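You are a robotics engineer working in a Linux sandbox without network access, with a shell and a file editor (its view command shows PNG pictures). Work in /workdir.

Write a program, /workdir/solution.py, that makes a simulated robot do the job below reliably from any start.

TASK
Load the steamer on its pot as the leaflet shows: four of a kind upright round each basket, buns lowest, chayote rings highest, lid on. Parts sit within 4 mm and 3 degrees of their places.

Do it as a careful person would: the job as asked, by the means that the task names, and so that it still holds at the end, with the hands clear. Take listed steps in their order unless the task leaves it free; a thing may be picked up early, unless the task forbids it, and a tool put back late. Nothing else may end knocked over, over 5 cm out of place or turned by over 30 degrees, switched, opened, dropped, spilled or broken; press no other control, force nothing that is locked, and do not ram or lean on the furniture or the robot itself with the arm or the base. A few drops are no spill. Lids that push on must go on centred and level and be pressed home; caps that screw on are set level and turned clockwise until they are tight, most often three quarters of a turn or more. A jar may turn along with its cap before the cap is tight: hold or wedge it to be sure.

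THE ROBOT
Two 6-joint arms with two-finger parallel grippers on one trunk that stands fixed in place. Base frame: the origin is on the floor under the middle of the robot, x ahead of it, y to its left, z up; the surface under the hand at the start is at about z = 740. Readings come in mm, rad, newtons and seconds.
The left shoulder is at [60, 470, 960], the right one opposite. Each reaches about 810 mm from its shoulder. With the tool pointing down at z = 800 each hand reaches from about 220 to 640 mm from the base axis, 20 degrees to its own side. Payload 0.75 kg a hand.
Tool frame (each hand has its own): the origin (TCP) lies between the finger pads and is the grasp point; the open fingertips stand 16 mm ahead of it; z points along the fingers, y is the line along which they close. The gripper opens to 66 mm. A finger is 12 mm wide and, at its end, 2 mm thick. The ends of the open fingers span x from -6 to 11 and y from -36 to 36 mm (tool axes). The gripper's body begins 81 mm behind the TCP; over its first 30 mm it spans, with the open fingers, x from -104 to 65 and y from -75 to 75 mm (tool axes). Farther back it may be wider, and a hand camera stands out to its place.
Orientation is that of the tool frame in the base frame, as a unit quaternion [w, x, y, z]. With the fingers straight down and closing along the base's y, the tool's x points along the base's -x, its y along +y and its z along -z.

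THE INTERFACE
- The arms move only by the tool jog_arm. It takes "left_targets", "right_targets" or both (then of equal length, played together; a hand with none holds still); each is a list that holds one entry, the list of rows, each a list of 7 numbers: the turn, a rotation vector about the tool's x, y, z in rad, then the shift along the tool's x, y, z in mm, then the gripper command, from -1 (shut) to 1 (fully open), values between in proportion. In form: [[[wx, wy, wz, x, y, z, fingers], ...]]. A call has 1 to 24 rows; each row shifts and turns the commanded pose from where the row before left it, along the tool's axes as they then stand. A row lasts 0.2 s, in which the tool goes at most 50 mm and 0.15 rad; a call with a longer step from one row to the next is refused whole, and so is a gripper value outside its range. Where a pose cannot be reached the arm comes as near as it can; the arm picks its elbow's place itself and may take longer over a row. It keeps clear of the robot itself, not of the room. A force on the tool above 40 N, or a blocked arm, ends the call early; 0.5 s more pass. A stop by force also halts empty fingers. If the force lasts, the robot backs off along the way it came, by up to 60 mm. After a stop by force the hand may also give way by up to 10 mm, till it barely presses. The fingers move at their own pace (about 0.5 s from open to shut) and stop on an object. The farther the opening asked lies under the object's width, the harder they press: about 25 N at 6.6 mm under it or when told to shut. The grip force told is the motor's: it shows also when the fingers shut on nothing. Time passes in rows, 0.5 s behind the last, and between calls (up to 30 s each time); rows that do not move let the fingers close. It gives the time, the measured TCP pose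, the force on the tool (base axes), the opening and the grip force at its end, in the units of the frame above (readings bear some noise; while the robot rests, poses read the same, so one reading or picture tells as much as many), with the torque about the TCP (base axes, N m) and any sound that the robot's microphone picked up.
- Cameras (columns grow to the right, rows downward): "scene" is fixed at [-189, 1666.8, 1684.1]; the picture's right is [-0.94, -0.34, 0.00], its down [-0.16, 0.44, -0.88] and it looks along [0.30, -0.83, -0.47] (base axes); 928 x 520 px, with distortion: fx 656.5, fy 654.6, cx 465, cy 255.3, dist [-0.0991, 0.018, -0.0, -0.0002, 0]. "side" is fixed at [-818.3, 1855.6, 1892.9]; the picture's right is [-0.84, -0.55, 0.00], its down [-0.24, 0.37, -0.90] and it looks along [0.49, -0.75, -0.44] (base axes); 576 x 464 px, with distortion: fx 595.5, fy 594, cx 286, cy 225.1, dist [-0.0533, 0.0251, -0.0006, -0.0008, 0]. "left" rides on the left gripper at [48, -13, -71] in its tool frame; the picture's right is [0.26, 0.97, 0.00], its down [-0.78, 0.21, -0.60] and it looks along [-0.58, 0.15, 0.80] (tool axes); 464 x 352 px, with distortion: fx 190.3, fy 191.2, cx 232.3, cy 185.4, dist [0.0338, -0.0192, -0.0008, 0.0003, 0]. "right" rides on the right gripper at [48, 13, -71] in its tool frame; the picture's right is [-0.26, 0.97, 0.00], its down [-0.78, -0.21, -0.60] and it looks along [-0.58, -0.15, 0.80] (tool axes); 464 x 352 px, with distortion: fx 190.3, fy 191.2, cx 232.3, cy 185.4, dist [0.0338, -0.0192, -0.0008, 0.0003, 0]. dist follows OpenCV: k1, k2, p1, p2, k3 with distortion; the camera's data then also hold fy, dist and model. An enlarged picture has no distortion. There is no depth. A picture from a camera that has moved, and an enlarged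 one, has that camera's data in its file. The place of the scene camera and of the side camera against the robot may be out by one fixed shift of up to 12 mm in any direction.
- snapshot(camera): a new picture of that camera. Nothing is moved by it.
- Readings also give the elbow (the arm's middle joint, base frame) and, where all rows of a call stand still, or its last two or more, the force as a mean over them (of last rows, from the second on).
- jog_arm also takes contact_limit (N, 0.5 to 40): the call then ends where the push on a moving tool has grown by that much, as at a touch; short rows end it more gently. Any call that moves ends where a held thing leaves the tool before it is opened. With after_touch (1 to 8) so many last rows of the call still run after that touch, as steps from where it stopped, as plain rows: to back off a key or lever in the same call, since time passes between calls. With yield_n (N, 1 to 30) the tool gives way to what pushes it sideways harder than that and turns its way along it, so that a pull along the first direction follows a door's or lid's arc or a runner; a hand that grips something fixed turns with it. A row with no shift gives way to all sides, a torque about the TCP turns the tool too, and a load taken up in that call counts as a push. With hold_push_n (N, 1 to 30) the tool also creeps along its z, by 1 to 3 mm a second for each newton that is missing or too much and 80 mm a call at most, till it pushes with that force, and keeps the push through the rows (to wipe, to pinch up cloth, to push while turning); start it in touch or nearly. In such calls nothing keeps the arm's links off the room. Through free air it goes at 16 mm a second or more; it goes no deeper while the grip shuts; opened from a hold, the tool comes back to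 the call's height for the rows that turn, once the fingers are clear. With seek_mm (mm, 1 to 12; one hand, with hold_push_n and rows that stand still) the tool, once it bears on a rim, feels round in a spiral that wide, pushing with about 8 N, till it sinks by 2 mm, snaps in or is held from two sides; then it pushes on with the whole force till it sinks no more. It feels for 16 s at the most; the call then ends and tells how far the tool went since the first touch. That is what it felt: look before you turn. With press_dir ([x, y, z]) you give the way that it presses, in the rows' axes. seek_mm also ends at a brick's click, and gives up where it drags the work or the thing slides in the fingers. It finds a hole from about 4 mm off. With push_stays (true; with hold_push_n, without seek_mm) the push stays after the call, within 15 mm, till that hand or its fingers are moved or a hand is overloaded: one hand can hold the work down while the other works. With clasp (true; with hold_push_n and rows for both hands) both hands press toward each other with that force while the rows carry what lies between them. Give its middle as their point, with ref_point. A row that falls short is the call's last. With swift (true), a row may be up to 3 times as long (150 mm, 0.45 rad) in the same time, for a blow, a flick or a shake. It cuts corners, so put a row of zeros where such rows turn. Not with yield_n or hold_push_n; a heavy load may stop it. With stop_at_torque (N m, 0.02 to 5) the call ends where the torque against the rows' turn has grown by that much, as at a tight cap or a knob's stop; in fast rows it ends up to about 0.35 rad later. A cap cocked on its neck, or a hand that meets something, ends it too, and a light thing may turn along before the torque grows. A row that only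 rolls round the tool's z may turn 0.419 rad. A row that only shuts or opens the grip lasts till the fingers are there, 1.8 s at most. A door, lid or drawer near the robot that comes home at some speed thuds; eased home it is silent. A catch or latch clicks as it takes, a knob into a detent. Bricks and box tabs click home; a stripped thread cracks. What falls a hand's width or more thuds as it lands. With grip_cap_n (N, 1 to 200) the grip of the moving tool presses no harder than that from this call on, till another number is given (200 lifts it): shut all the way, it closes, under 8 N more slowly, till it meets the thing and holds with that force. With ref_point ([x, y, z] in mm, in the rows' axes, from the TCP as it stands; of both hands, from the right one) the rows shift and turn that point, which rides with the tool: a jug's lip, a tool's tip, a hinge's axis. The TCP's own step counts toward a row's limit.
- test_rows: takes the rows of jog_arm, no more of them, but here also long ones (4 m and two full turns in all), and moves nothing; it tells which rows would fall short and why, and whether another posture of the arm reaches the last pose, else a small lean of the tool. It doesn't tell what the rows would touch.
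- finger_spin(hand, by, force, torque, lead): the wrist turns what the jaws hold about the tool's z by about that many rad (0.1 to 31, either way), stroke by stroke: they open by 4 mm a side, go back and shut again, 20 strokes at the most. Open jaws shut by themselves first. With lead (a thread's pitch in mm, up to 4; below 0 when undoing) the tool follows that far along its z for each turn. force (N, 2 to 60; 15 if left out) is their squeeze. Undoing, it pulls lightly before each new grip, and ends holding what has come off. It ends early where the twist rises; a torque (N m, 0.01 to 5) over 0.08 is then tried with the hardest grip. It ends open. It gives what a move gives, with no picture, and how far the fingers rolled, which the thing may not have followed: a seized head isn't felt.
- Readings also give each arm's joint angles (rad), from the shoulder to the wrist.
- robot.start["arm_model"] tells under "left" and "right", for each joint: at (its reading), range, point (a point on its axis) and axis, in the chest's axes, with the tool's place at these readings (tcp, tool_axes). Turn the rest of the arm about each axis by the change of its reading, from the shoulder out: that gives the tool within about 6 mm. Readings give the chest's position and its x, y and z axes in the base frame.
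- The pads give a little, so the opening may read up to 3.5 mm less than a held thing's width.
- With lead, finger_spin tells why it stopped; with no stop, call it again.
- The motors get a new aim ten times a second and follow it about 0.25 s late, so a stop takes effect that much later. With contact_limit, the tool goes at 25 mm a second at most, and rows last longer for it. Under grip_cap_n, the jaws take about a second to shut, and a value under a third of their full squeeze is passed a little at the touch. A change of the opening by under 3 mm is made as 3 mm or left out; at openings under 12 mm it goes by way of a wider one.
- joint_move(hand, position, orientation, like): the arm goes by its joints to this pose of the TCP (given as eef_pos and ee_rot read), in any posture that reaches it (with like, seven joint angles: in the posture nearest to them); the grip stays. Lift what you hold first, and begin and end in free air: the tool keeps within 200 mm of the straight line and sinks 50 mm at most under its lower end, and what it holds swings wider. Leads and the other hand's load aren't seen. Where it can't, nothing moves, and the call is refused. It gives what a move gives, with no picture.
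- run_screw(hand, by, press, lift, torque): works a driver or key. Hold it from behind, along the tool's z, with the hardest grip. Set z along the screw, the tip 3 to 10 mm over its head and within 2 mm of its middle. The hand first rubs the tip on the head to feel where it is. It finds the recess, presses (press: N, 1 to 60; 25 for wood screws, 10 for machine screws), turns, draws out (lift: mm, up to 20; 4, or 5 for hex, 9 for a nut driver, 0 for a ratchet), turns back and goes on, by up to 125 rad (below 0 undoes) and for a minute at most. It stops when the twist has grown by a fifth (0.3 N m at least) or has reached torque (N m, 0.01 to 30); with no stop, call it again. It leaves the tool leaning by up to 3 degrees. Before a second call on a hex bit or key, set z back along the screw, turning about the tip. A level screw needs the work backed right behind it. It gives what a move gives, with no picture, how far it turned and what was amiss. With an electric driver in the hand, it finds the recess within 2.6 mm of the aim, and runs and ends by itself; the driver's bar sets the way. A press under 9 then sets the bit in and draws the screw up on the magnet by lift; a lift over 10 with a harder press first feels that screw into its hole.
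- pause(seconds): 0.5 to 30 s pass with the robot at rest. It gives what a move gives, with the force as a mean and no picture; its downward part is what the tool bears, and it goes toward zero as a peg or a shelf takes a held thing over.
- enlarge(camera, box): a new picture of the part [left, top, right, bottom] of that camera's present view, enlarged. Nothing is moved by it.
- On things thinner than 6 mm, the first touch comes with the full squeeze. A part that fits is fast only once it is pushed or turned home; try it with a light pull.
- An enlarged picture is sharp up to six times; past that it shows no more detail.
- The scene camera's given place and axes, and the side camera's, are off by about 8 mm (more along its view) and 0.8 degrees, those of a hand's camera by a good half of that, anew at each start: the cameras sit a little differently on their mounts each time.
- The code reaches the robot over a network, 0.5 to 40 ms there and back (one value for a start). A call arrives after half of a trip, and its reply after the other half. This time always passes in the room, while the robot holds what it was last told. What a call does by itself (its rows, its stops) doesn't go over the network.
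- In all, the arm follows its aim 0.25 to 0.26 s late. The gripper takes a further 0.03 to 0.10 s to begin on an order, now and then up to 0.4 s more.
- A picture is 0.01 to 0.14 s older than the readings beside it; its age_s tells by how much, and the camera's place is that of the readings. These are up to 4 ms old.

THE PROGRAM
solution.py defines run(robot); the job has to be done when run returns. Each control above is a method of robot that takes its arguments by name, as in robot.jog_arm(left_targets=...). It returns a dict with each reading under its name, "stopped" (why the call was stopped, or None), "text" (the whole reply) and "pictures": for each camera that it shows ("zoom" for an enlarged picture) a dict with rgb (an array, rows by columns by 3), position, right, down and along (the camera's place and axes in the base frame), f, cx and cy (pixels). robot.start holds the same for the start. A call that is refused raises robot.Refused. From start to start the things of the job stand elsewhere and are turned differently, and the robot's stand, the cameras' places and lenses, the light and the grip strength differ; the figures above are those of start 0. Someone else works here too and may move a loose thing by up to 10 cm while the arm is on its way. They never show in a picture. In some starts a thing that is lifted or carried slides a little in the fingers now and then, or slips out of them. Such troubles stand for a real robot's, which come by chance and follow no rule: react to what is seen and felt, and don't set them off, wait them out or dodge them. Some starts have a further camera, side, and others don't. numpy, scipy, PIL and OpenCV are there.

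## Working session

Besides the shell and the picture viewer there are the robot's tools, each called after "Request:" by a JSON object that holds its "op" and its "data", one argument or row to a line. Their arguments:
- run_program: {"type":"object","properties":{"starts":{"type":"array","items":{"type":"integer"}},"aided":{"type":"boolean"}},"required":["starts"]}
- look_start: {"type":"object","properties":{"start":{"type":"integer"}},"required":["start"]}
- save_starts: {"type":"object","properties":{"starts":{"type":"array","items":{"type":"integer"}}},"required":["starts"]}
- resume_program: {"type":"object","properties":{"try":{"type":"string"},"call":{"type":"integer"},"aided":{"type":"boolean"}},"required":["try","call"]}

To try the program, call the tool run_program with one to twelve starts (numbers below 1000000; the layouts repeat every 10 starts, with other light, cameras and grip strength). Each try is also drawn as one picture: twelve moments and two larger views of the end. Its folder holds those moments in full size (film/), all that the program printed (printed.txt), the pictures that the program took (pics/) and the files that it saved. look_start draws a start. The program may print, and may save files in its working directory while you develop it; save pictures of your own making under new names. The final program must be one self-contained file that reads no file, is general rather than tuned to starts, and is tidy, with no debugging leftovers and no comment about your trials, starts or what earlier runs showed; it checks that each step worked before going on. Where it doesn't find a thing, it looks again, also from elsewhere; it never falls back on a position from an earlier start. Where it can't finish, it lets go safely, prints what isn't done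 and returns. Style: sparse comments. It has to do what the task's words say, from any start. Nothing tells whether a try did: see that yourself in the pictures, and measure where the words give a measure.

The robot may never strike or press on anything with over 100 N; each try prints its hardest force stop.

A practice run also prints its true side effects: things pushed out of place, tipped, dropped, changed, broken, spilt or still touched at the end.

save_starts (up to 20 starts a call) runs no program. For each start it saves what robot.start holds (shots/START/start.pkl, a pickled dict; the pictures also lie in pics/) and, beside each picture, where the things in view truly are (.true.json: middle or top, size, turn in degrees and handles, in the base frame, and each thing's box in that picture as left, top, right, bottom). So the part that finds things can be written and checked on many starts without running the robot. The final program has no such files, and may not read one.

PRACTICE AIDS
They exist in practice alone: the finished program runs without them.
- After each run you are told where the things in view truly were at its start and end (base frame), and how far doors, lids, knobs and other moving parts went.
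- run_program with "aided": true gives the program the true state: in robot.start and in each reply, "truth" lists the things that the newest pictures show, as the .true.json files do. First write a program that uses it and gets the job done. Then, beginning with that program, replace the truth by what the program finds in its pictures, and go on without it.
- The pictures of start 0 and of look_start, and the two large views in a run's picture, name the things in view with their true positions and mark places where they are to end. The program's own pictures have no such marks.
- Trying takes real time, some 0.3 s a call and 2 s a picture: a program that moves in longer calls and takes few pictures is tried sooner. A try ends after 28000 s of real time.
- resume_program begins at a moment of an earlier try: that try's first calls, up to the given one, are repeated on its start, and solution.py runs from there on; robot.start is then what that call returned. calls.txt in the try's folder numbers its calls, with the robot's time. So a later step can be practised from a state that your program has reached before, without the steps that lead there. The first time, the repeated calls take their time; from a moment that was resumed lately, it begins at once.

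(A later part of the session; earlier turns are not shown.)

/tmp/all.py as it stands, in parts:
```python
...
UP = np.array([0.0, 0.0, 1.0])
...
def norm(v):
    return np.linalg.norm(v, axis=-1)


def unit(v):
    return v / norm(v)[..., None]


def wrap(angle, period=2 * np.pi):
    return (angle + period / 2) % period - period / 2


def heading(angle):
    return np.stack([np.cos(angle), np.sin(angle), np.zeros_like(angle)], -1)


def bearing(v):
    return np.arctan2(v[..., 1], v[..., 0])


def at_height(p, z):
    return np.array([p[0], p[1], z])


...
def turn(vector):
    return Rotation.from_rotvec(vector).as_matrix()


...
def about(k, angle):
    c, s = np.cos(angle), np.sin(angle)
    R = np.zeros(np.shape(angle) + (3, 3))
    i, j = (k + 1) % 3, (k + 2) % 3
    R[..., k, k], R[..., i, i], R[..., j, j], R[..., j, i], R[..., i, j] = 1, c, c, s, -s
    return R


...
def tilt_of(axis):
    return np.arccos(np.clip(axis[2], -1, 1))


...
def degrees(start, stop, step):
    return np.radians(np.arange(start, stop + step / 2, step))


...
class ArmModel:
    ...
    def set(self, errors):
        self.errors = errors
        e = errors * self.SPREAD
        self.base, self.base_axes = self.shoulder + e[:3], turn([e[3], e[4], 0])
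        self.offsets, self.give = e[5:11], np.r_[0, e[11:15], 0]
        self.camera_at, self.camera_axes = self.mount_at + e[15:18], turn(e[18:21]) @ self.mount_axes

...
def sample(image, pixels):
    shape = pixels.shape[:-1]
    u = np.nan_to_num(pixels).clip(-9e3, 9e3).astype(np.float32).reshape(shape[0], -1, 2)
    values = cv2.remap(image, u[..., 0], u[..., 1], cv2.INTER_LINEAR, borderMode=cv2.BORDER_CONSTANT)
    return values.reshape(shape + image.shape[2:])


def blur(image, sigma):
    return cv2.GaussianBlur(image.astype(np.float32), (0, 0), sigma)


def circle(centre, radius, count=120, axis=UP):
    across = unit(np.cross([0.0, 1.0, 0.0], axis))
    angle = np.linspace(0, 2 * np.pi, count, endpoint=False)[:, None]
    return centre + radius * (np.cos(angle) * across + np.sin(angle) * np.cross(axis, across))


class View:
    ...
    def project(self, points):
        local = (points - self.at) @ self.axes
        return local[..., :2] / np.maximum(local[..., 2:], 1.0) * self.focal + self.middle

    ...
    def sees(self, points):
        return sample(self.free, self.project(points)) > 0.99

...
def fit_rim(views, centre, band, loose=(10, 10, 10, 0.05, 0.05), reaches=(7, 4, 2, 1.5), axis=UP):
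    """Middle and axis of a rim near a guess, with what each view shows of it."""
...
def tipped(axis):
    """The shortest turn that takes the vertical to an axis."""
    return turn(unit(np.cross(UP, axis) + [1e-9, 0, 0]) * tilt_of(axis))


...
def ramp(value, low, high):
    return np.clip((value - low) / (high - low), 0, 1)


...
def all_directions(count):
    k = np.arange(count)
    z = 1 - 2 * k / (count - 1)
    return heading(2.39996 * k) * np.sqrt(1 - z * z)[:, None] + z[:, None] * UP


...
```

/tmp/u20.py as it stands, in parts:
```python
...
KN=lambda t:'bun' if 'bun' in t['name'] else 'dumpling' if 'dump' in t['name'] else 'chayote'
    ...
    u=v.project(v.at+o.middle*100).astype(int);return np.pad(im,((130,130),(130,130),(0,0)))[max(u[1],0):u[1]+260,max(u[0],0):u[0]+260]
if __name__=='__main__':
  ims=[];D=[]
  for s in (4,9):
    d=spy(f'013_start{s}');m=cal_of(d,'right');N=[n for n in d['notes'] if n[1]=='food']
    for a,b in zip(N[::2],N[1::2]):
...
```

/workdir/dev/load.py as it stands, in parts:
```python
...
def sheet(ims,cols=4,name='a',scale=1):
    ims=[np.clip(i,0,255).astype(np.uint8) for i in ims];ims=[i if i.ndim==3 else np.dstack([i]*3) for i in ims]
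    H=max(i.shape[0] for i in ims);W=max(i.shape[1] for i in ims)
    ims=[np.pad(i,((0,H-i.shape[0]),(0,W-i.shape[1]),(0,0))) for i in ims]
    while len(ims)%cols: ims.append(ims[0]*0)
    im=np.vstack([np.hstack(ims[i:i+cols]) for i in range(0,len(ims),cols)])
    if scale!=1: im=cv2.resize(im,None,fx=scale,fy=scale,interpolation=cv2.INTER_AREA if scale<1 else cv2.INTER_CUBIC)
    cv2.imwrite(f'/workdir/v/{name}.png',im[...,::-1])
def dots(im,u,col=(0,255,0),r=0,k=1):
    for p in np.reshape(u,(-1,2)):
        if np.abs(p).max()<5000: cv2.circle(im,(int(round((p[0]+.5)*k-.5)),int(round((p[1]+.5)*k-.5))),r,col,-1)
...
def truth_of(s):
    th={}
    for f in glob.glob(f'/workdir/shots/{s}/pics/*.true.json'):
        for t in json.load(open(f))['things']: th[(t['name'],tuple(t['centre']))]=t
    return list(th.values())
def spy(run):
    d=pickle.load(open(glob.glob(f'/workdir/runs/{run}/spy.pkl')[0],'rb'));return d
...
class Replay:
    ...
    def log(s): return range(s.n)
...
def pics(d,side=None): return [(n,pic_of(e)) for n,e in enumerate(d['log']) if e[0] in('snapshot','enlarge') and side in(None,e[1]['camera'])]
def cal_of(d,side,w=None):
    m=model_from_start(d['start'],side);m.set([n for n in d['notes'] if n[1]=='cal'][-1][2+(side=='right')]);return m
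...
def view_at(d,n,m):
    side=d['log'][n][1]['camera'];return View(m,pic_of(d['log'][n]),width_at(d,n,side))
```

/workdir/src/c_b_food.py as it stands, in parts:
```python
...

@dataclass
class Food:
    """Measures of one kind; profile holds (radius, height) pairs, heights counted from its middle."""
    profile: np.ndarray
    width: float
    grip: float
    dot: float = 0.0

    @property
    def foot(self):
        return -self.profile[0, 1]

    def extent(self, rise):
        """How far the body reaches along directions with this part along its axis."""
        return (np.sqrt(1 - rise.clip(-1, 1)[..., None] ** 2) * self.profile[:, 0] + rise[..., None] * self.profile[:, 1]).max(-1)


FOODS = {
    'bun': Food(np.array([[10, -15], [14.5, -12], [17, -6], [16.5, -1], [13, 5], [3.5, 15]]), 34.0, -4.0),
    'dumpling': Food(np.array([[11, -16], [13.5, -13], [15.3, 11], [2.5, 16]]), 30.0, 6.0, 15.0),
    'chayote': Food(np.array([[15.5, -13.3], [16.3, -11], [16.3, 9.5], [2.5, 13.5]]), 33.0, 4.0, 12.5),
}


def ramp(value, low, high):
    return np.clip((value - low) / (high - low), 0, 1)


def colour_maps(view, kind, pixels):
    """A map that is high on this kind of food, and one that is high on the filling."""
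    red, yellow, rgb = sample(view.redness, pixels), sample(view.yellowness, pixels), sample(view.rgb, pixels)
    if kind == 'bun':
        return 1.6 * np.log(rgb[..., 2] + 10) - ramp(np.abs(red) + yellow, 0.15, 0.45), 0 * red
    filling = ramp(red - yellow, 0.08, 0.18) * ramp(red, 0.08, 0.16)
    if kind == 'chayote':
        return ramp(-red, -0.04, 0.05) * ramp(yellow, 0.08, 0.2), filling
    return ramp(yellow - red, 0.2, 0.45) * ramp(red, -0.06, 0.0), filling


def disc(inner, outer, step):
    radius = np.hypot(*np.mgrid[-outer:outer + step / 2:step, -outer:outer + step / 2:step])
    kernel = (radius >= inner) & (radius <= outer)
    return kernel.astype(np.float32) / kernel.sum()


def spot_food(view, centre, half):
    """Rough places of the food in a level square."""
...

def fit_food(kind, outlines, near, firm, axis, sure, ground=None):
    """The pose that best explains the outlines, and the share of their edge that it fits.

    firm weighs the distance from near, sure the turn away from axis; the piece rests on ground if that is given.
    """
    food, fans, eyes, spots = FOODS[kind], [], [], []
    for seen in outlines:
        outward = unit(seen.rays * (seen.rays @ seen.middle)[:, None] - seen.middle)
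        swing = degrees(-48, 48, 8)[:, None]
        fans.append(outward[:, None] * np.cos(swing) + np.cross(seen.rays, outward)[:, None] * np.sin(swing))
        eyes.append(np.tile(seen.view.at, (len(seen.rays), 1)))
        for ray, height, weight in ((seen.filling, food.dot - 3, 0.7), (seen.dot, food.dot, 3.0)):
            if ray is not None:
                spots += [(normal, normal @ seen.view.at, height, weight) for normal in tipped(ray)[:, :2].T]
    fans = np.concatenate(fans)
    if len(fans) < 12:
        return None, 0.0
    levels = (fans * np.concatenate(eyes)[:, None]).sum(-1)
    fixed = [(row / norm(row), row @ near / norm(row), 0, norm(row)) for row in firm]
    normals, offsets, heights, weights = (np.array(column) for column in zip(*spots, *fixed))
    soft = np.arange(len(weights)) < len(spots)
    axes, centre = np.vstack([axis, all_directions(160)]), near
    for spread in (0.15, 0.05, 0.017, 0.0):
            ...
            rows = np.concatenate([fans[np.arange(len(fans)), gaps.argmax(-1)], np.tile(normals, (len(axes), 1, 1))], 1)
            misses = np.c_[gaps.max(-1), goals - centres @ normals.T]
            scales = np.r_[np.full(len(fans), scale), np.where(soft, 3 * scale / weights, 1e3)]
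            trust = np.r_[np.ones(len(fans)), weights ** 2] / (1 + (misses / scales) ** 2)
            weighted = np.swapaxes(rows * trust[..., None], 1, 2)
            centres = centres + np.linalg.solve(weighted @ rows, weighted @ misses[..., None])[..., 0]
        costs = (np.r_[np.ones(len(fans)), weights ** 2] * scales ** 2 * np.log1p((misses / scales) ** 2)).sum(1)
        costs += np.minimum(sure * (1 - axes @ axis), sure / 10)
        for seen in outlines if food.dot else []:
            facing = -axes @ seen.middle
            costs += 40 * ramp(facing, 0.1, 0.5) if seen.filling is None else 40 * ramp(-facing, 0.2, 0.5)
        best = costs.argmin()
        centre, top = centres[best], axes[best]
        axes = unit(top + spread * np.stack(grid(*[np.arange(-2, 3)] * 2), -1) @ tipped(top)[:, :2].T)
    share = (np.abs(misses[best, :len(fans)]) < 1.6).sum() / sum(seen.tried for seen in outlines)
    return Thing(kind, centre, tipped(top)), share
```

View /workdir/v/a.png

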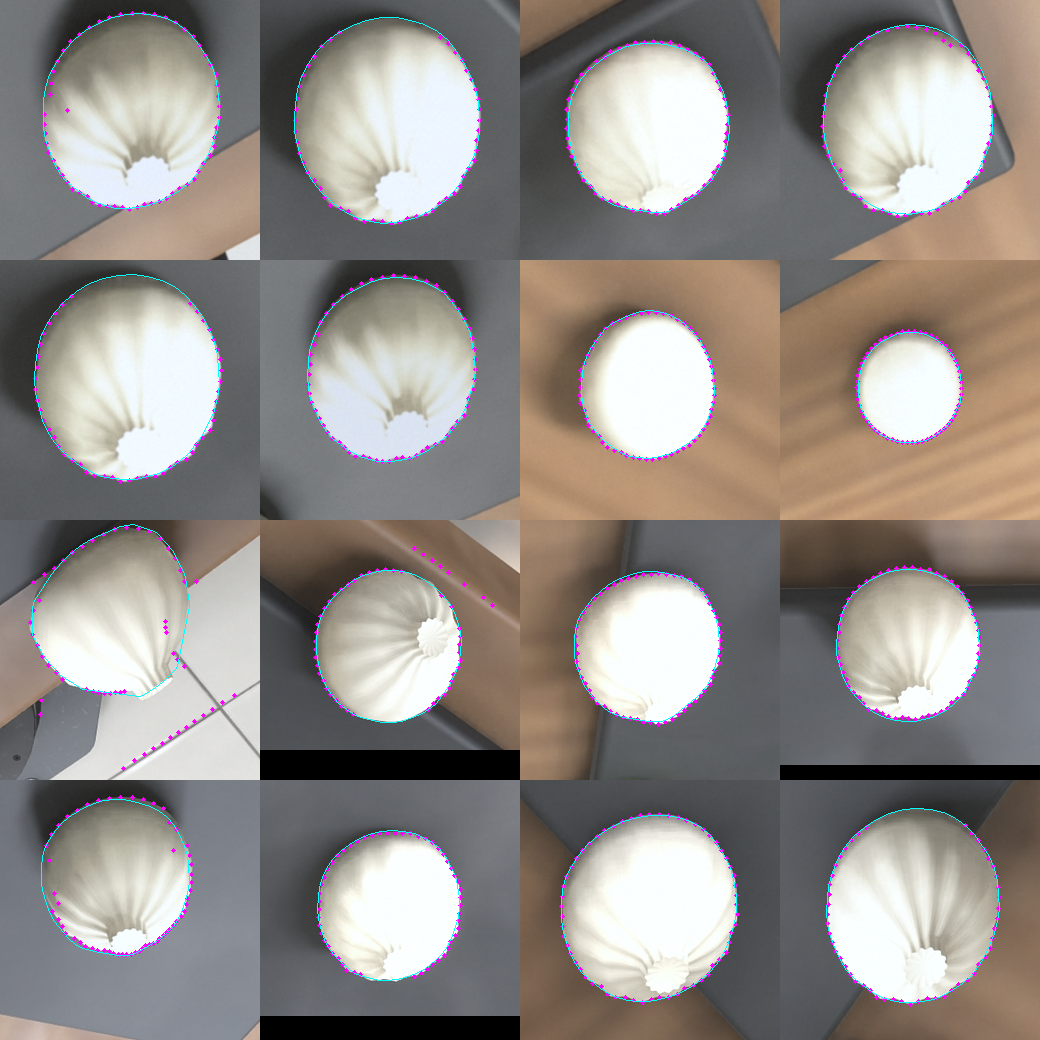

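```bash
cd /workdir; python3 - <<'E'
import re
s=open('src/c_b_food.py').read()
a=s.index("FOODS = {");b=s.index("def ramp")
s=s[:a]+'''FOODS = {
    'bun': Food(np.array([[9, -15], [14.5, -12.5], [17, -9], [17.5, -4], [16.9, 1], [14.7, 6], [4.5, 15]]), 34.0, -4.0, 12.0),
    'dumpling': Food(np.array([[11, -16], [14.2, -13], [15.8, 11], [4, 16]]), 30.0, 6.0, 15.3),
    'chayote': Food(np.array([[15.5, -13.3], [17.1, -11], [17.3, 9.5], [2.5, 13.5]]), 33.0, 4.0, 13.7),
}


'''+s[b:]
s=s.replace("(seen.filling, food.dot - 3, 0.7)","(seen.filling, food.dot - 4.5, 0.7)")
open('src/c_b_food.py','w').write(s)
E
cat > /tmp/u23.py <<'E'
exec(open('/tmp/u20.py').read().split("if __name__")[0])
SH={4:np.array([1,-10.5,0]),9:np.array([12,8,0])}
ims=[]
def knob(view,near):
    step, half = 0.4, 34.
    across = tipped(unit(view.at - near))[:, :2]
    offsets = np.arange(-half, half + step / 2, step)
    flat = np.stack(np.meshgrid(offsets, offsets), -1)
    pixels = view.project(near + flat @ across.T)
    rgb = sample(view.rgb, pixels)
    shade=np.log(rgb[...,2]+10)
    down,right=np.gradient(blur(shade,1)-blur(shade,4))
    slope=(right+1j*down)/step
    grain=slope**2/(np.abs(slope)**2+0.012**2)*(norm(flat)<17)
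    z=flat[...,0]+1j*flat[...,1];k=(-np.conj(z)**2/(np.abs(z)**2+1e-9)*((np.abs(z)>3)&(np.abs(z)<11))/(np.abs(z)+2))
    score=fftconvolve(grain,k/np.abs(k).sum(),'same').real
    return rgb,score,flat,across
for s in (4,9):
    d=spy(f'013_start{s}');m=cal_of(d,'right');N=[n for n in d['notes'] if n[1]=='food']
    for n in N:
        t=n[2]
        if KN(t)!='bun': continue
        v=view_at(d,n[0],m);c=np.array(t['centre'])+SH[s];rgb,sc,flat,ac=knob(v,c)
        i,j=np.unravel_index(sc.argmax(),sc.shape);im=rgb.clip(0,255).astype(np.uint8).copy();cv2.circle(im,(int(j),int(i)),2,(255,0,0),-1)
        ray=unit(c+flat[i,j]@ac.T-v.at);h=np.linalg.lstsq(np.c_[UP,-ray],v.at-c,rcond=None)
        cv2.putText(im,'%.2f h%.1f %.1f'%(sc.max(),h[0][0],np.sqrt(h[1][0])),(2,12),0,.45,(255,0,0),1);ims+=[im,128+sc*400]
sheet(ims,8,scale=.95)
E
python3 /tmp/u23.py
```

```text
(no output)
```

View /workdir/v/a.png

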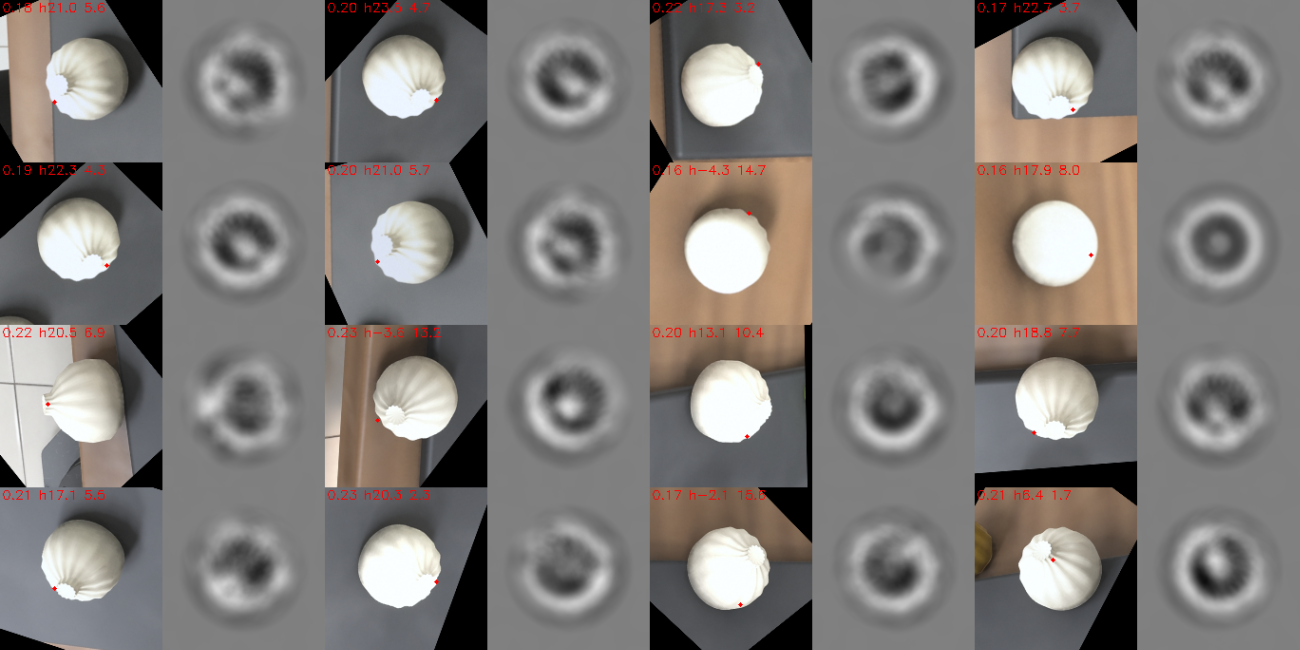

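```bash
cd /workdir; cat > /tmp/u23.py <<'E'
exec(open('/tmp/u20.py').read().split("if __name__")[0])
SH={4:np.array([1,-10.5,0]),9:np.array([12,8,0])}
ims=[];A=all_directions(1500)
def pleats(view,near):
    step, half = 0.4, 24.
    frame = tipped(unit(view.at - near))
    offsets = np.arange(-half, half + step / 2, step)
    flat = np.stack(np.meshgrid(offsets, offsets), -1)
    pixels = view.project(near + flat @ frame[:,:2].T)
    rgb = sample(view.rgb, pixels)
    shade=blur(rgb[...,2],1.3)
    down,right=np.gradient(shade)
    (yy,xy),(_,xx)=np.gradient(down),np.gradient(right)
    bend=(xx-yy)+2j*xy
    valley=(xx+yy+np.abs(bend))/2
    w=np.minimum(np.minimum(valley,np.abs(bend)).clip(0),1.5)*(norm(flat)<13.5)*(valley>.25)
    g=w>0
    n=heading(np.angle(bend[g])/2);s=np.c_[flat[g],np.sqrt(17**2-norm(flat[g])**2)]/17
    m=unit(n-(n*s).sum(1,keepdims=True)*s)@frame.T;s=s@frame.T
    rise=A@s.T
    miss=(A@m.T)**2/(1.03-rise**2)
    score=((np.exp(-miss/.06)-.17)*w[g]*ramp(rise,-.1,.5)).sum(1)
    return rgb,score,w,frame
for s in (4,9):
    d=spy(f'013_start{s}');m=cal_of(d,'right');N=[n for n in d['notes'] if n[1]=='food']
    for n in N:
        t=n[2]
        if KN(t)!='bun': continue
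        v=view_at(d,n[0],m);c=np.array(t['centre'])+SH[s];rgb,sc,w,fr=pleats(v,c)
        a=A[sc.argmax()];im=rgb.clip(0,255).astype(np.uint8).copy();cv2.circle(im,tuple(((a@fr)[:2]*15/.4+60).astype(int).tolist()),2,(255,0,0),-1)
        cv2.putText(im,'%.0f t%.0f/%d'%(sc.max(),np.degrees(tilt_of(a)),t['tilt']),(2,12),0,.45,(255,0,0),1);ims+=[im,w*170]
sheet(ims,8,scale=1.3)
E
python3 /tmp/u23.py
```

```text
(no output)
```

View /workdir/v/a.png

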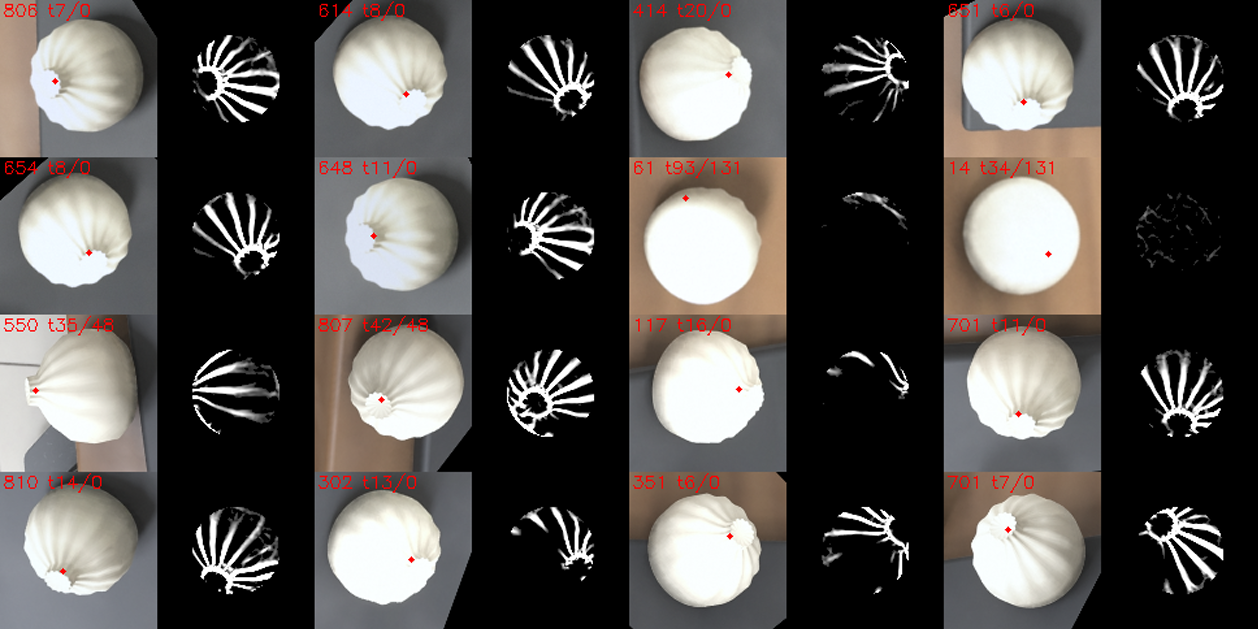

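```bash
cd /workdir; python3 - <<'E'
s=open('src/c_b_food.py').read()
a=s.index("@dataclass\nclass Outline");b=s.index("def fit_food")
s=s[:a]+'''@dataclass
class Outline:
    """What one view shows of a piece of food: rays to its edge, filling and dot, and the axis of its pleats."""
    view: View
    middle: np.ndarray
    rays: np.ndarray
    tried: int
    filling: np.ndarray = None
    dot: np.ndarray = None
    pleats: np.ndarray = None


def all_directions(count):
    k = np.arange(count)
    z = 1 - 2 * k / (count - 1)
    return heading(2.39996 * k) * np.sqrt(1 - z * z)[:, None] + z[:, None] * UP


def pleat_axis(shade, flat, usable):
    """The axis, in the picture's frame, of which the creases on a bun are meridians."""
    down, right = np.gradient(blur(shade, 1.3))
    (yy, xy), (_, xx) = np.gradient(down), np.gradient(right)
    bend = xx - yy + 2j * xy
    depth = (xx + yy + np.abs(bend)) / 2
    crease = (depth > 0.25) & (norm(flat) < 13.5) & usable
    weights, across = np.minimum(depth, np.abs(bend)).clip(0, 1.5)[crease], heading(np.angle(bend[crease]) / 2)
    normals = np.c_[flat[crease], np.sqrt(15 ** 2 - norm(flat[crease]) ** 2)] / 15
    across = unit(across - (across * normals).sum(1, keepdims=True) * normals)
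    axes = all_directions(800)
    rise = axes @ normals.T
    score = ((np.exp(-(axes @ across.T) ** 2 / (1.03 - rise ** 2) / 0.06) - 0.17) * weights * ramp(rise, -0.1, 0.5)).sum(1)
    return axes[score.argmax()] if score.max() > 100 else None


def outline(view, kind, near, reach):
    step, half = 0.4, 28.0 + reach
    frame = tipped(unit(view.at - near))
    offsets = np.arange(-half, half + step / 2, step)
    flat = np.stack(np.meshgrid(offsets, offsets), -1)
    pixels = view.project(near + flat @ frame[:, :2].T)
    free, rgb = sample(view.free, pixels), sample(view.rgb, pixels)
    body, filling = colour_maps(view, kind, pixels)
    body = np.maximum(body, filling) if kind != 'bun' else body
    inside = cv2.filter2D(np.where(free > 0.99, body, body.mean()), -1, disc(0, 17, step))
    slopes = np.dstack(np.gradient(blur(body, 1.5))[::-1]) * (blur(free, 2) > 0.98)[..., None]
    slopes /= norm(slopes)[..., None] + 0.03
    band = disc(14.5, 20, step)
    outward = unit(np.dstack(np.mgrid[:len(band), :len(band)][::-1]) - (len(band) - 1) / 2 + 1e-6)
    inside = 0.3 * inside - 3 * sum(cv2.filter2D(slopes[..., k].astype(np.float32), -1, band * outward[..., k]) for k in (0, 1))
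    middle = flat.reshape(-1, 2)[np.where(norm(flat) <= reach, inside - 2e-4 * norm(flat) ** 2, -np.inf).argmax()]
    if kind != 'bun':
        body = np.maximum(body, ramp(rgb.min(-1), 195, 225))

    def ray(spot):
        return unit(near + spot @ frame[:, :2].T - view.at)

    radii = np.arange(8.0, 27.0, step / 2)
    spokes = middle + heading(degrees(0, 354, 6))[:, None, :2] * radii[:, None]
    falls = -gaussian_filter1d(sample(blur(body, 0.8), (spokes + half) / step), 2, axis=1, order=1) * 5
    best = (falls.clip(0, 0.5) * (1 + 0.04 * radii) + 0.2 * falls).argmax(1)
    rows, open_view = np.arange(len(best)), sample(free, (spokes + half) / step) > 0.99
    in_sight = open_view[:, radii < 19].all(1)
    good = in_sight & open_view[rows, np.minimum(best + 4, len(radii) - 1)] & (falls[rows, best] > 0.15)
    found = Outline(view, ray(middle), ray(spokes[rows, best][good]), in_sight.sum())
    filling = filling * (norm(flat - middle) < 21) * (free > 0.99)
    area = filling.sum() * step ** 2
    if kind == 'bun':
        axis = pleat_axis(rgb[..., 2], flat - middle, free > 0.99)
        found.pleats = None if axis is None else frame @ axis
    elif area > 25:
        centre = np.tensordot(filling, flat) / filling.sum()
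        found.filling = ray(centre)
        warmth = np.log((rgb[..., 0] + 10) / (rgb[..., 2] + 10))
        ring = np.sort([np.roll(blur(warmth, 1.5), shift, (0, 1)) for shift in circle(np.zeros(3), 11, 8)[:, :2].round().astype(int)], 0)
        score = (blur(warmth, 3) - ring[-2]) * (norm(flat - centre) < 7)
        if area > 130 and score.max() > 0.08:
            weights = (score - score.max() / 2).clip(0) * (norm(flat - flat.reshape(-1, 2)[score.argmax()]) < 4)
            found.dot = ray(np.tensordot(weights, flat) / weights.sum())
    return found


'''+s[b:]
s=s.replace('''        for seen in outlines if food.dot else []:
            facing = -axes @ seen.middle
            costs += 40 * ramp(facing, 0.1, 0.5) if seen.filling is None else 40 * ramp(-facing, 0.2, 0.5)
''','''        for seen in outlines:
            facing = -axes @ seen.middle
            if seen.pleats is not None:
                costs += 200 * np.minimum(1 - axes @ seen.pleats, 0.3)
            elif seen.filling is not None:
                costs += 40 * ramp(-facing, 0.2, 0.5)
            else:
                costs += (15 if kind == 'bun' else 40) * ramp(facing, 0.1, 0.5)
''').replace("34.0, -4.0, 12.0","34.0, -4.0")
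open('src/c_b_food.py','w').write(s)
E
python3 /tmp/u20.py
cat > /tmp/u24.py <<'E'
exec(open('/tmp/u20.py').read().split("if __name__")[0])
SH={4:np.array([1,-10.5,0]),9:np.array([12,8,0])}
ims=[]
for s in (4,9):
    d=spy(f'013_start{s}');m=cal_of(d,'right');ncal=[n for n in d['notes'] if n[1]=='cal'][0][0]
    T=[t for t in d['start']['truth'] if 'small' not in t['name']]
    for n,p in [x for x in pics(d,'right') if x[0]<ncal][-6:]:
        v=view_at(d,n,m);t0=time.time();F=spot_food(v,np.array([450,-300,762.]),330);im=v.rgb.clip(0,255).astype(np.uint8).copy();o=''
        for f in F:
            ds=[norm((f.at-t['centre']-SH[s])[:2]) for t in T];t=T[np.argmin(ds)]
            ok=min(ds)<15 and KN(t)==f.kind;o+=' %s%.0f%s'%(f.kind[0],min(ds),'' if ok else '!')
            cv2.putText(im,f.kind[0],tuple(v.project(f.at).astype(int).tolist()),0,.6,(0,0,255) if ok else (255,0,0),2)
        print(s,n,'%.2f'%(time.time()-t0),o);ims.append(im)
sheet(ims,3,'b',.92)
E
python3 /tmp/u24.py
```

```text
4 bun [  1.35 -11.21  -0.32] tilt 5/0 share 0.90 [False, False] 0.18
4 bun [-0.32 -9.54 -0.71] tilt 4/0 share 1.00 [False, False] 0.16
4 bun [  1.31 -10.62  -0.55] tilt 4/0 share 0.93 [False, False] 0.16
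4 bun [ 0.2  -9.24  1.73] tilt 125/131 share 1.00 [False, False] 0.13
4 dumpling [ 0.26 -9.77 -0.68] tilt 2/0 share 0.92 [True, True] 0.14
4 dumpling [  1.37 -10.87   1.87] tilt 2/0 share 0.90 [True, True] 0.14
4 dumpling [ 1.81 -9.2   2.59] tilt 98/89 share 0.93 [False, False] 0.12
4 dumpling [  1.62 -10.75  -0.85] tilt 3/0 share 0.76 [True, True] 0.13
4 chayote [  1.36 -10.62  -0.42] tilt 1/0 share 1.00 [True, True] 0.14
4 chayote [ 1.53 -9.97  0.86] tilt 1/0 share 1.00 [True, True] 0.14
4 chayote [ 0.99 -9.98  1.4 ] tilt 3/0 share 0.88 [True, True] 0.14
4 chayote [  1.3  -11.22   0.69] tilt 1/0 share 0.99 [True, True] 0.15
9 bun [13.89  5.42  1.24] tilt 44/48 share 0.67 [False, False] 0.17
9 bun [12.78  5.93  1.66] tilt 4/0 share 0.99 [False, False] 0.15
9 bun [11.4   7.64 -0.89] tilt 7/0 share 0.86 [False, False] 0.15
9 bun [12.73  7.    0.71] tilt 0/0 share 0.93 [False, False] 0.16
9 dumpling [11.28  9.46  0.35] tilt 0/0 share 1.00 [True, True] 0.14
9 dumpling [13.23  8.21  1.97] tilt 87/89 share 0.99 [False, False] 0.12
9 dumpling [13.06  7.41  2.86] tilt 0/0 share 0.98 [True, True] 0.14
9 dumpling [12.65  8.21  1.91] tilt 0/0 share 0.97 [True, True] 0.15
9 chayote [10.87  8.55  0.62] tilt 24/24 share 1.00 [True, True] 0.15
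9 chayote [10.74  7.38  0.19] tilt 1/0 share 1.00 [True, True] 0.15
9 chayote [12.29  7.26  0.7 ] tilt 0/0 share 1.00 [True, True] 0.15
9 chayote [13.29  7.52  1.84] tilt 1/0 share 1.00 [True, True] 0.14
4 56 0.08  b7 d2 b20! b44!
4 58 0.08  b7 b153! d4 b201! b160! c4 c8 d0 c13 b12 b72! b78! c22!
4 60 0.09  c13 b9 c10 c11 d6 c10 d4 d2 b156! b30! b144! c14 b28! b46! b85! b130!
4 63 0.09  c10 b63! d2 c2 c4 d6 b8 b14 b7 c17! c24! c25! b60!
4 65 0.09  c7 d3 d2 c4 c6 b7 b8 c20! b50!
4 69 0.09  d2 b123! c7 d0 d2 c4 b4 d28! c18!
9 57 0.09  d5 c23! b181! c13 b279! b261!
9 60 0.09  d2 c14 b1 b5 d3 d3 c2 b5 d26! c12 d28!
9 62 0.09  c17! c14 c13 d2 b6 c9 d1 b5 b9 c13 c11 d22! b145! c21! c23! d25! d21! d17!
9 64 0.09  c16! d2 c15! b4 b13 b4 d3 d28! c7 b5 b137! d10 b116! c14 c19! b18! b77! c25! c25! c27!
9 66 0.09  d2 b21! c9 d5 d17! b5 d26! b8 b8 c26! c20! b213!
9 69 0.09  c6 c7 d1 d7 b12 c15! b49! b233! b141! d1 b206! b15! c19!
```

View /workdir/v/b.png

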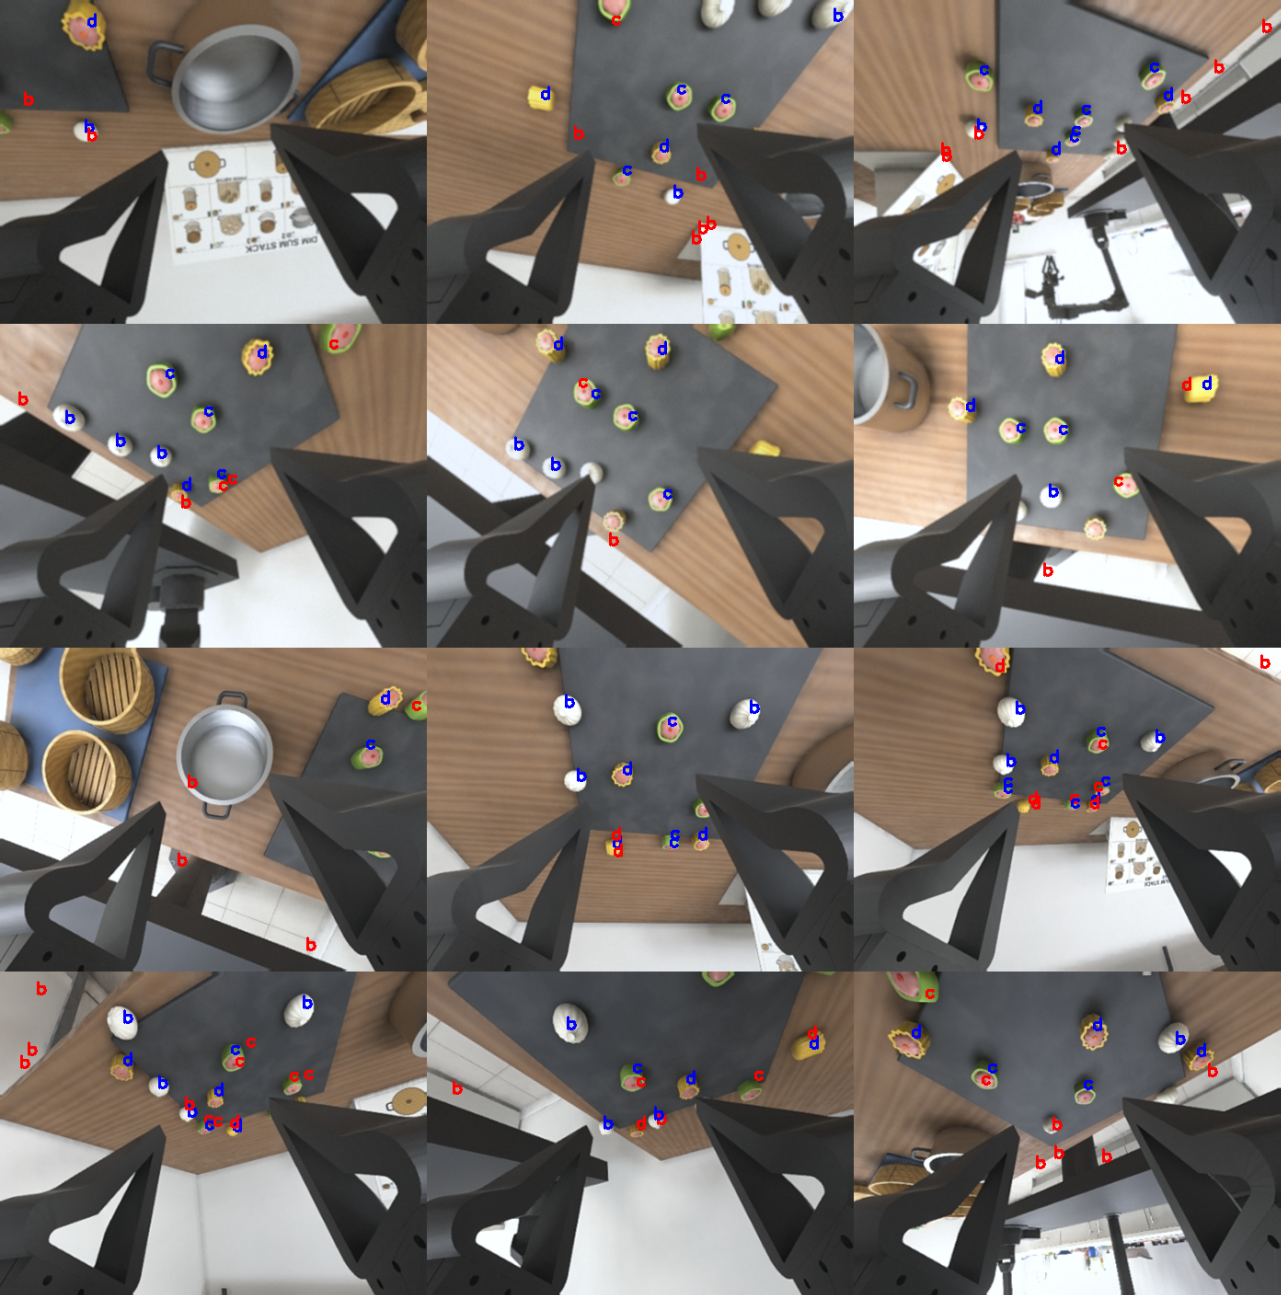

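```bash
cd /workdir; cat > /tmp/u25.py <<'E'
exec(open('/workdir/dev/load.py').read())
ims=[];i2=[]
for s in (4,9):
    d=spy(f'013_start{s}');m=cal_of(d,'left');N=[n for n in d['notes'] if n[1]=='lid']
    print([t for t in truth_of(s) if 'small' in t['name']])
    for n in N:
        v=view_at(d,n[0],m);ims.append(v.rgb);print(n[0],n[2],v.at,v.zoom)
sheet(ims,3,'b',.92)
E
python3 /tmp/u25.py; cat /tmp/u15.py; cat runs/013_start4/printed.txt | cut -c1-200 | head -30
```

```text
[{'name': 'small steamer pot', 'centre': [481.0, 135.0, 775.0], 'size': [213.0, 154.0, 70.0], 'yaw': 76.0, 'tilt': 0, 'foot_top_z': [740.0, 810.0], 'box': [122, 102, 247, 201]}, {'name': 'small bamboo basket', 'centre': [351.0, 384.0, 778.0], 'size': [150.0, 150.0, 56.0], 'yaw': -92.0, 'tilt': 0, 'foot_top_z': [750.0, 806.0], 'box': [312, 62, 447, 176]}, {'name': 'small bamboo basket', 'centre': [517.0, 379.0, 778.0], 'size': [150.0, 150.0, 56.0], 'yaw': -67.0, 'tilt': 0, 'foot_top_z': [750.0, 806.0], 'box': [269, 166, 348, 241]}, {'name': 'small bamboo basket', 'centre': [356.0, 550.0, 778.0], 'size': [150.0, 150.0, 56.0], 'yaw': -42.0, 'tilt': 0, 'foot_top_z': [750.0, 806.0], 'box': [395, 104, 486, 204]}]
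150 [528. 545. 770.] [550.72 518.8  966.85] 1.7167630057803467
152 [528. 545. 770.] [507.18 671.75 921.76] 2.009458749343142
154 [528. 545. 770.] [364.7  561.73 883.36] 1.9584866001050971
[{'name': 'small steamer pot', 'centre': [481.0, -34.0, 775.0], 'size': [213.0, 154.0, 70.0], 'yaw': 9.0, 'tilt': 0, 'foot_top_z': [740.0, 810.0], 'box': [143, 102, 247, 225]}, {'name': 'small bamboo basket', 'centre': [381.0, 214.0, 778.0], 'size': [150.0, 150.0, 56.0], 'yaw': -93.0, 'tilt': 0, 'foot_top_z': [750.0, 806.0], 'box': [316, 92, 449, 191]}, {'name': 'small bamboo basket', 'centre': [547.0, 206.0, 778.0], 'size': [150.0, 150.0, 56.0], 'yaw': -68.0, 'tilt': 0, 'foot_top_z': [750.0, 806.0], 'box': [272, 189, 360, 258]}, {'name': 'small bamboo basket', 'centre': [356.0, 455.0, 775.0], 'size': [150.0, 150.0, 56.0], 'yaw': 3.0, 'tilt': 6, 'foot_top_z': [737.0, 814.0], 'box': [442, 131, 486, 213]}]
161 [627. 458. 770.] [617.69 426.53 966.18] 1.7057277982133474
163 [627. 458. 770.] [595.66 584.91 921.38] 2.036784025223332
165 [627. 458. 770.] [468.78 505.28 884.22] 1.9668943772990015
exec(open('/workdir/dev/load.py').read())
import sys
d=spy(sys.argv[1]);N=d['notes'];cal=[n for n in N if n[1]=='cal'][0]
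class R0: start=d['start']
a=Arm(R0,'left');a.model.set(cal[2])
ats=[n for n in N if n[1]=='at'];dn=[n for n in N if n[1]=='done'];pl=[n for n in N if n[1]=='plan']
for k in range(3):
    g=Grip(**pl[k][4]);print('plan',pl[k][2:4],g.p,g.R[:,2])
    ref=None
    for n in range(ats[3*k][0]-2,dn[k][0]):
        name,kw,r=d['log'][n]
        if name=='jog_arm' and 'left_targets' in kw:
            a.note(r);p,R=a.pose();c=g.thing('b',p,R).at
            if ref is None: ref=c.copy();R0_=R;ref[2]-=30
            print(n,len(kw['left_targets'][0]),'c',c-ref,'tip',p+R@FINGERTIP-ref,'rot',np.degrees(turn_vector(R@R0_.T)),'q',a.q,r['left_ft_force'],r['left_gripper_width'])
        elif name=='enlarge': print(n,[(t['centre'],t['yaw'],t['tilt']) for t in r['truth'] if 'basket' in t['name'] and t['centre'][2]>800][-1:],[x[3:5] for x in ats if x[0]==n+1])
[('pot', array([480.8, 125.2, 810. ]), np.float64(78.9)), ('basket', array([355.9, 378.6, 806. ]), np.float64(87.6)), ('basket', array([522. , 370.8, 806. ]), np.float64(-67.6)), ('basket', array([364
shut 4.3
at 30 [-1.  -1.1 27.9] [-0.   0.2 -0.1] [2.6, -2.5, -1.9]
settle [-0.4 -0.1 -1. ]
at 12 [ 0.4  0.1 13. ] [-0.1  0.1 -0. ] [-4.2, 2.3, -0.4]
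at 0 [7.7 3.7 6.9] [ 1.2 -2.8  8.8] [-1.6, 0.2, 9.2]
done [2.6 0.9 4.5] [ 4.2 -7.9  9.3]
shut 5.6
at 30 [ 2.  -0.9 24.8] [ 2.7 -0.3  4.2] [6.3, -3.3, -2.1]
settle [0.6 0.2 0.1]
at 12 [-0.5  0.2 11.1] [0.1 0.1 0.2] [-5.5, 3.0, -1.8]
at 0 [2.5 0.9 4.5] [-0.1 -0.6  0.3] [0.5, 0.1, 7.9]
done [2.5 0.9 4.5] [-0.1 -0.6  0.3]
shut 5.3
at 30 [ 0.  -0.  28.4] [ 2.1 -0.3  1.1] [-1.3, 0.6, -3.3]
settle [ 0.3 -0.7 -0.4]
at 12 [ 0.1  0.6 12.6] [-0.7 -0.2  0.1] [4.3, -4.2, 1.7]
at 0 [2.7 1.4 4.4] [-0.3 -1.6  0.3] [1.4, 1.0, 6.4]
done [2.7 1.4 4.4] [-0.3 -1.6  0.3]
345.6
```

View /workdir/v/b.png

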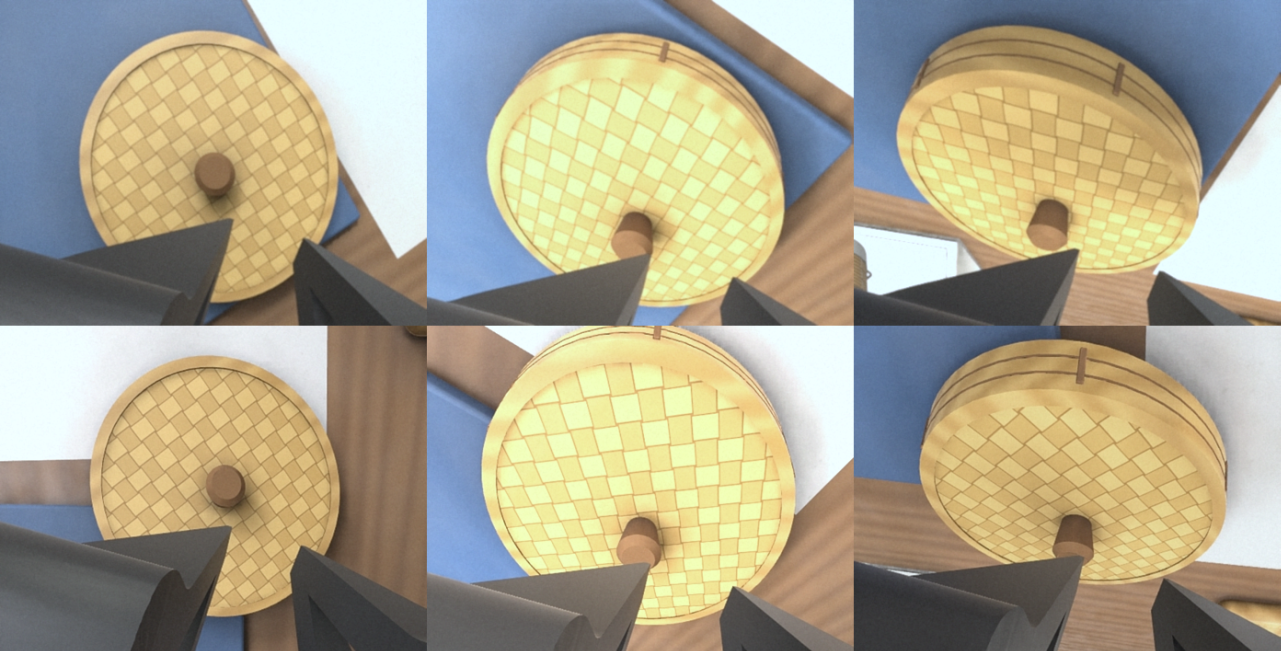

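```bash
cd /workdir; cat > /tmp/u26.py <<'E'
exec(open('/workdir/dev/load.py').read())
from scipy.optimize import minimize
def weave(view, at, axes):
    """Axes along the strips of the lid's weave, and its contrast."""
    flat = np.stack(np.meshgrid(*[np.arange(-64, 65, 1.5)] * 2, indexing='ij'), -1)
    at = at - 2 * axes[:, 2]
    points = at + flat @ axes[:, :2].T
    seen = view.sees(points) & (norm(flat) < 64) & (norm(flat) > 12)
    shade = np.log(sample(view.rgb[..., 2], view.project(points)) + 10)
    shade = (shade - blur(shade * seen, 3) / (blur(seen, 3) + 1e-6)).clip(-0.15, 0.15)[seen]
    rays, radii = points[seen] - view.at, norm(flat)[seen]
    if len(rays) < 800:
        return axes, 0.0

    def contrast(x, reach):
        turned = axes @ turn([x[0], x[1], 0]) @ about(2, x[2])
        spots = (view.at - at + rays * ((at - view.at) @ turned[:, 2] / (rays @ turned[:, 2]))[:, None]) @ turned[:, :2]
        waves = np.exp(1j * np.pi * spots @ [[1, 1], [1, -1]] / (9.7 + 10 * x[3]))
        weights = np.exp(-(radii / reach) ** 2)
        return np.sqrt(np.abs((weights * shade) @ waves).prod()) / weights.sum()

    x = max(itertools.product([0], [0], degrees(-45, 42, 3), (-0.04, 0, 0.04)), key=lambda x: contrast(x, 30))
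    for reach in (30, 90):
        x = minimize(lambda x: -contrast(x, reach), x, method='Nelder-Mead',
                     options={'initial_simplex': x + 0.02 * np.eye(5, 4), 'xatol': 1e-3, 'fatol': 1e-4}).x
    return axes @ turn([x[0], x[1], 0]) @ about(2, x[2]), contrast(x, 90),x[3]*10+9.7
ims=[]
for s in (4,9):
    d=spy(f'013_start{s}');m=cal_of(d,'left');N=[n for n in d['notes'] if n[1]=='lid']
    print(set(t['name'] for t in truth_of(s)))
    for n in N:
        v=view_at(d,n[0],m);at=at_height(n[2],780);axes=np.eye(3);t0=time.time()
        for k in range(2):
            axes,c,pitch=weave(v,at,axes)
            f=fit_rim([v],at,(75,69),(10,10,10,.001,.001),(12,7,4,2,1.5) if k==0 else (3,2,1.5),axes[:,2]);at=f[0]
        print(s,at,axes[:,2]*57.3,'yaw %.1f c %.3f pitch %.2f share %.2f n %d %.2fs'%(np.degrees(wrap(bearing(axes[:,0]),np.pi/2)),c,pitch,f[2][0].share,len(f[2][0].rays),time.time()-t0))
        im=v.rgb.clip(0,255).astype(np.uint8).copy()
        for r in (75,69): dots(im,v.project(circle(at,r,120,axes[:,2])),(255,0,0))
        dots(im,v.project(v.at+f[2][0].rays@v.axes.T*100),(0,0,255),1);dots(im,v.project(circle(at+18*axes[:,2],10.2,20,axes[:,2])),(0,255,0));ims.append(im)
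sheet(ims,3,'b',.93)
E
python3 /tmp/u26.py
```

```text
{'white bun', 'small steamer pot', 'yellow pork dumpling', 'small bamboo basket', 'stuffed chayote ring'}
4 [528.84 535.59 779.05] [-0.91  0.43 57.29] yaw -3.0 c 0.019 pitch 9.87 share 0.87 n 61 0.20s
4 [530.26 544.56 781.93] [-0.32  0.   57.3 ] yaw -2.7 c 0.025 pitch 9.67 share 0.39 n 30 0.19s
4 [522.11 541.08 780.47] [-0.17 -0.21 57.3 ] yaw -2.8 c 0.021 pitch 9.86 share 0.43 n 38 0.19s
{'white bun', 'small steamer pot', 'yellow pork dumpling', 'small bamboo basket', 'stuffed chayote ring'}
9 [626.14 460.8  773.63] [ 2.92  5.52 56.96] yaw 35.1 c 0.019 pitch 9.88 share 0.94 n 63 0.16s
9 [628.65 451.48 774.24] [ 3.07  3.54 57.11] yaw 35.5 c 0.026 pitch 9.89 share 0.48 n 29 0.15s
9 [626.31 460.34 774.1 ] [ 3.14  4.23 57.06] yaw 35.2 c 0.025 pitch 9.94 share 0.75 n 53 0.15s
```

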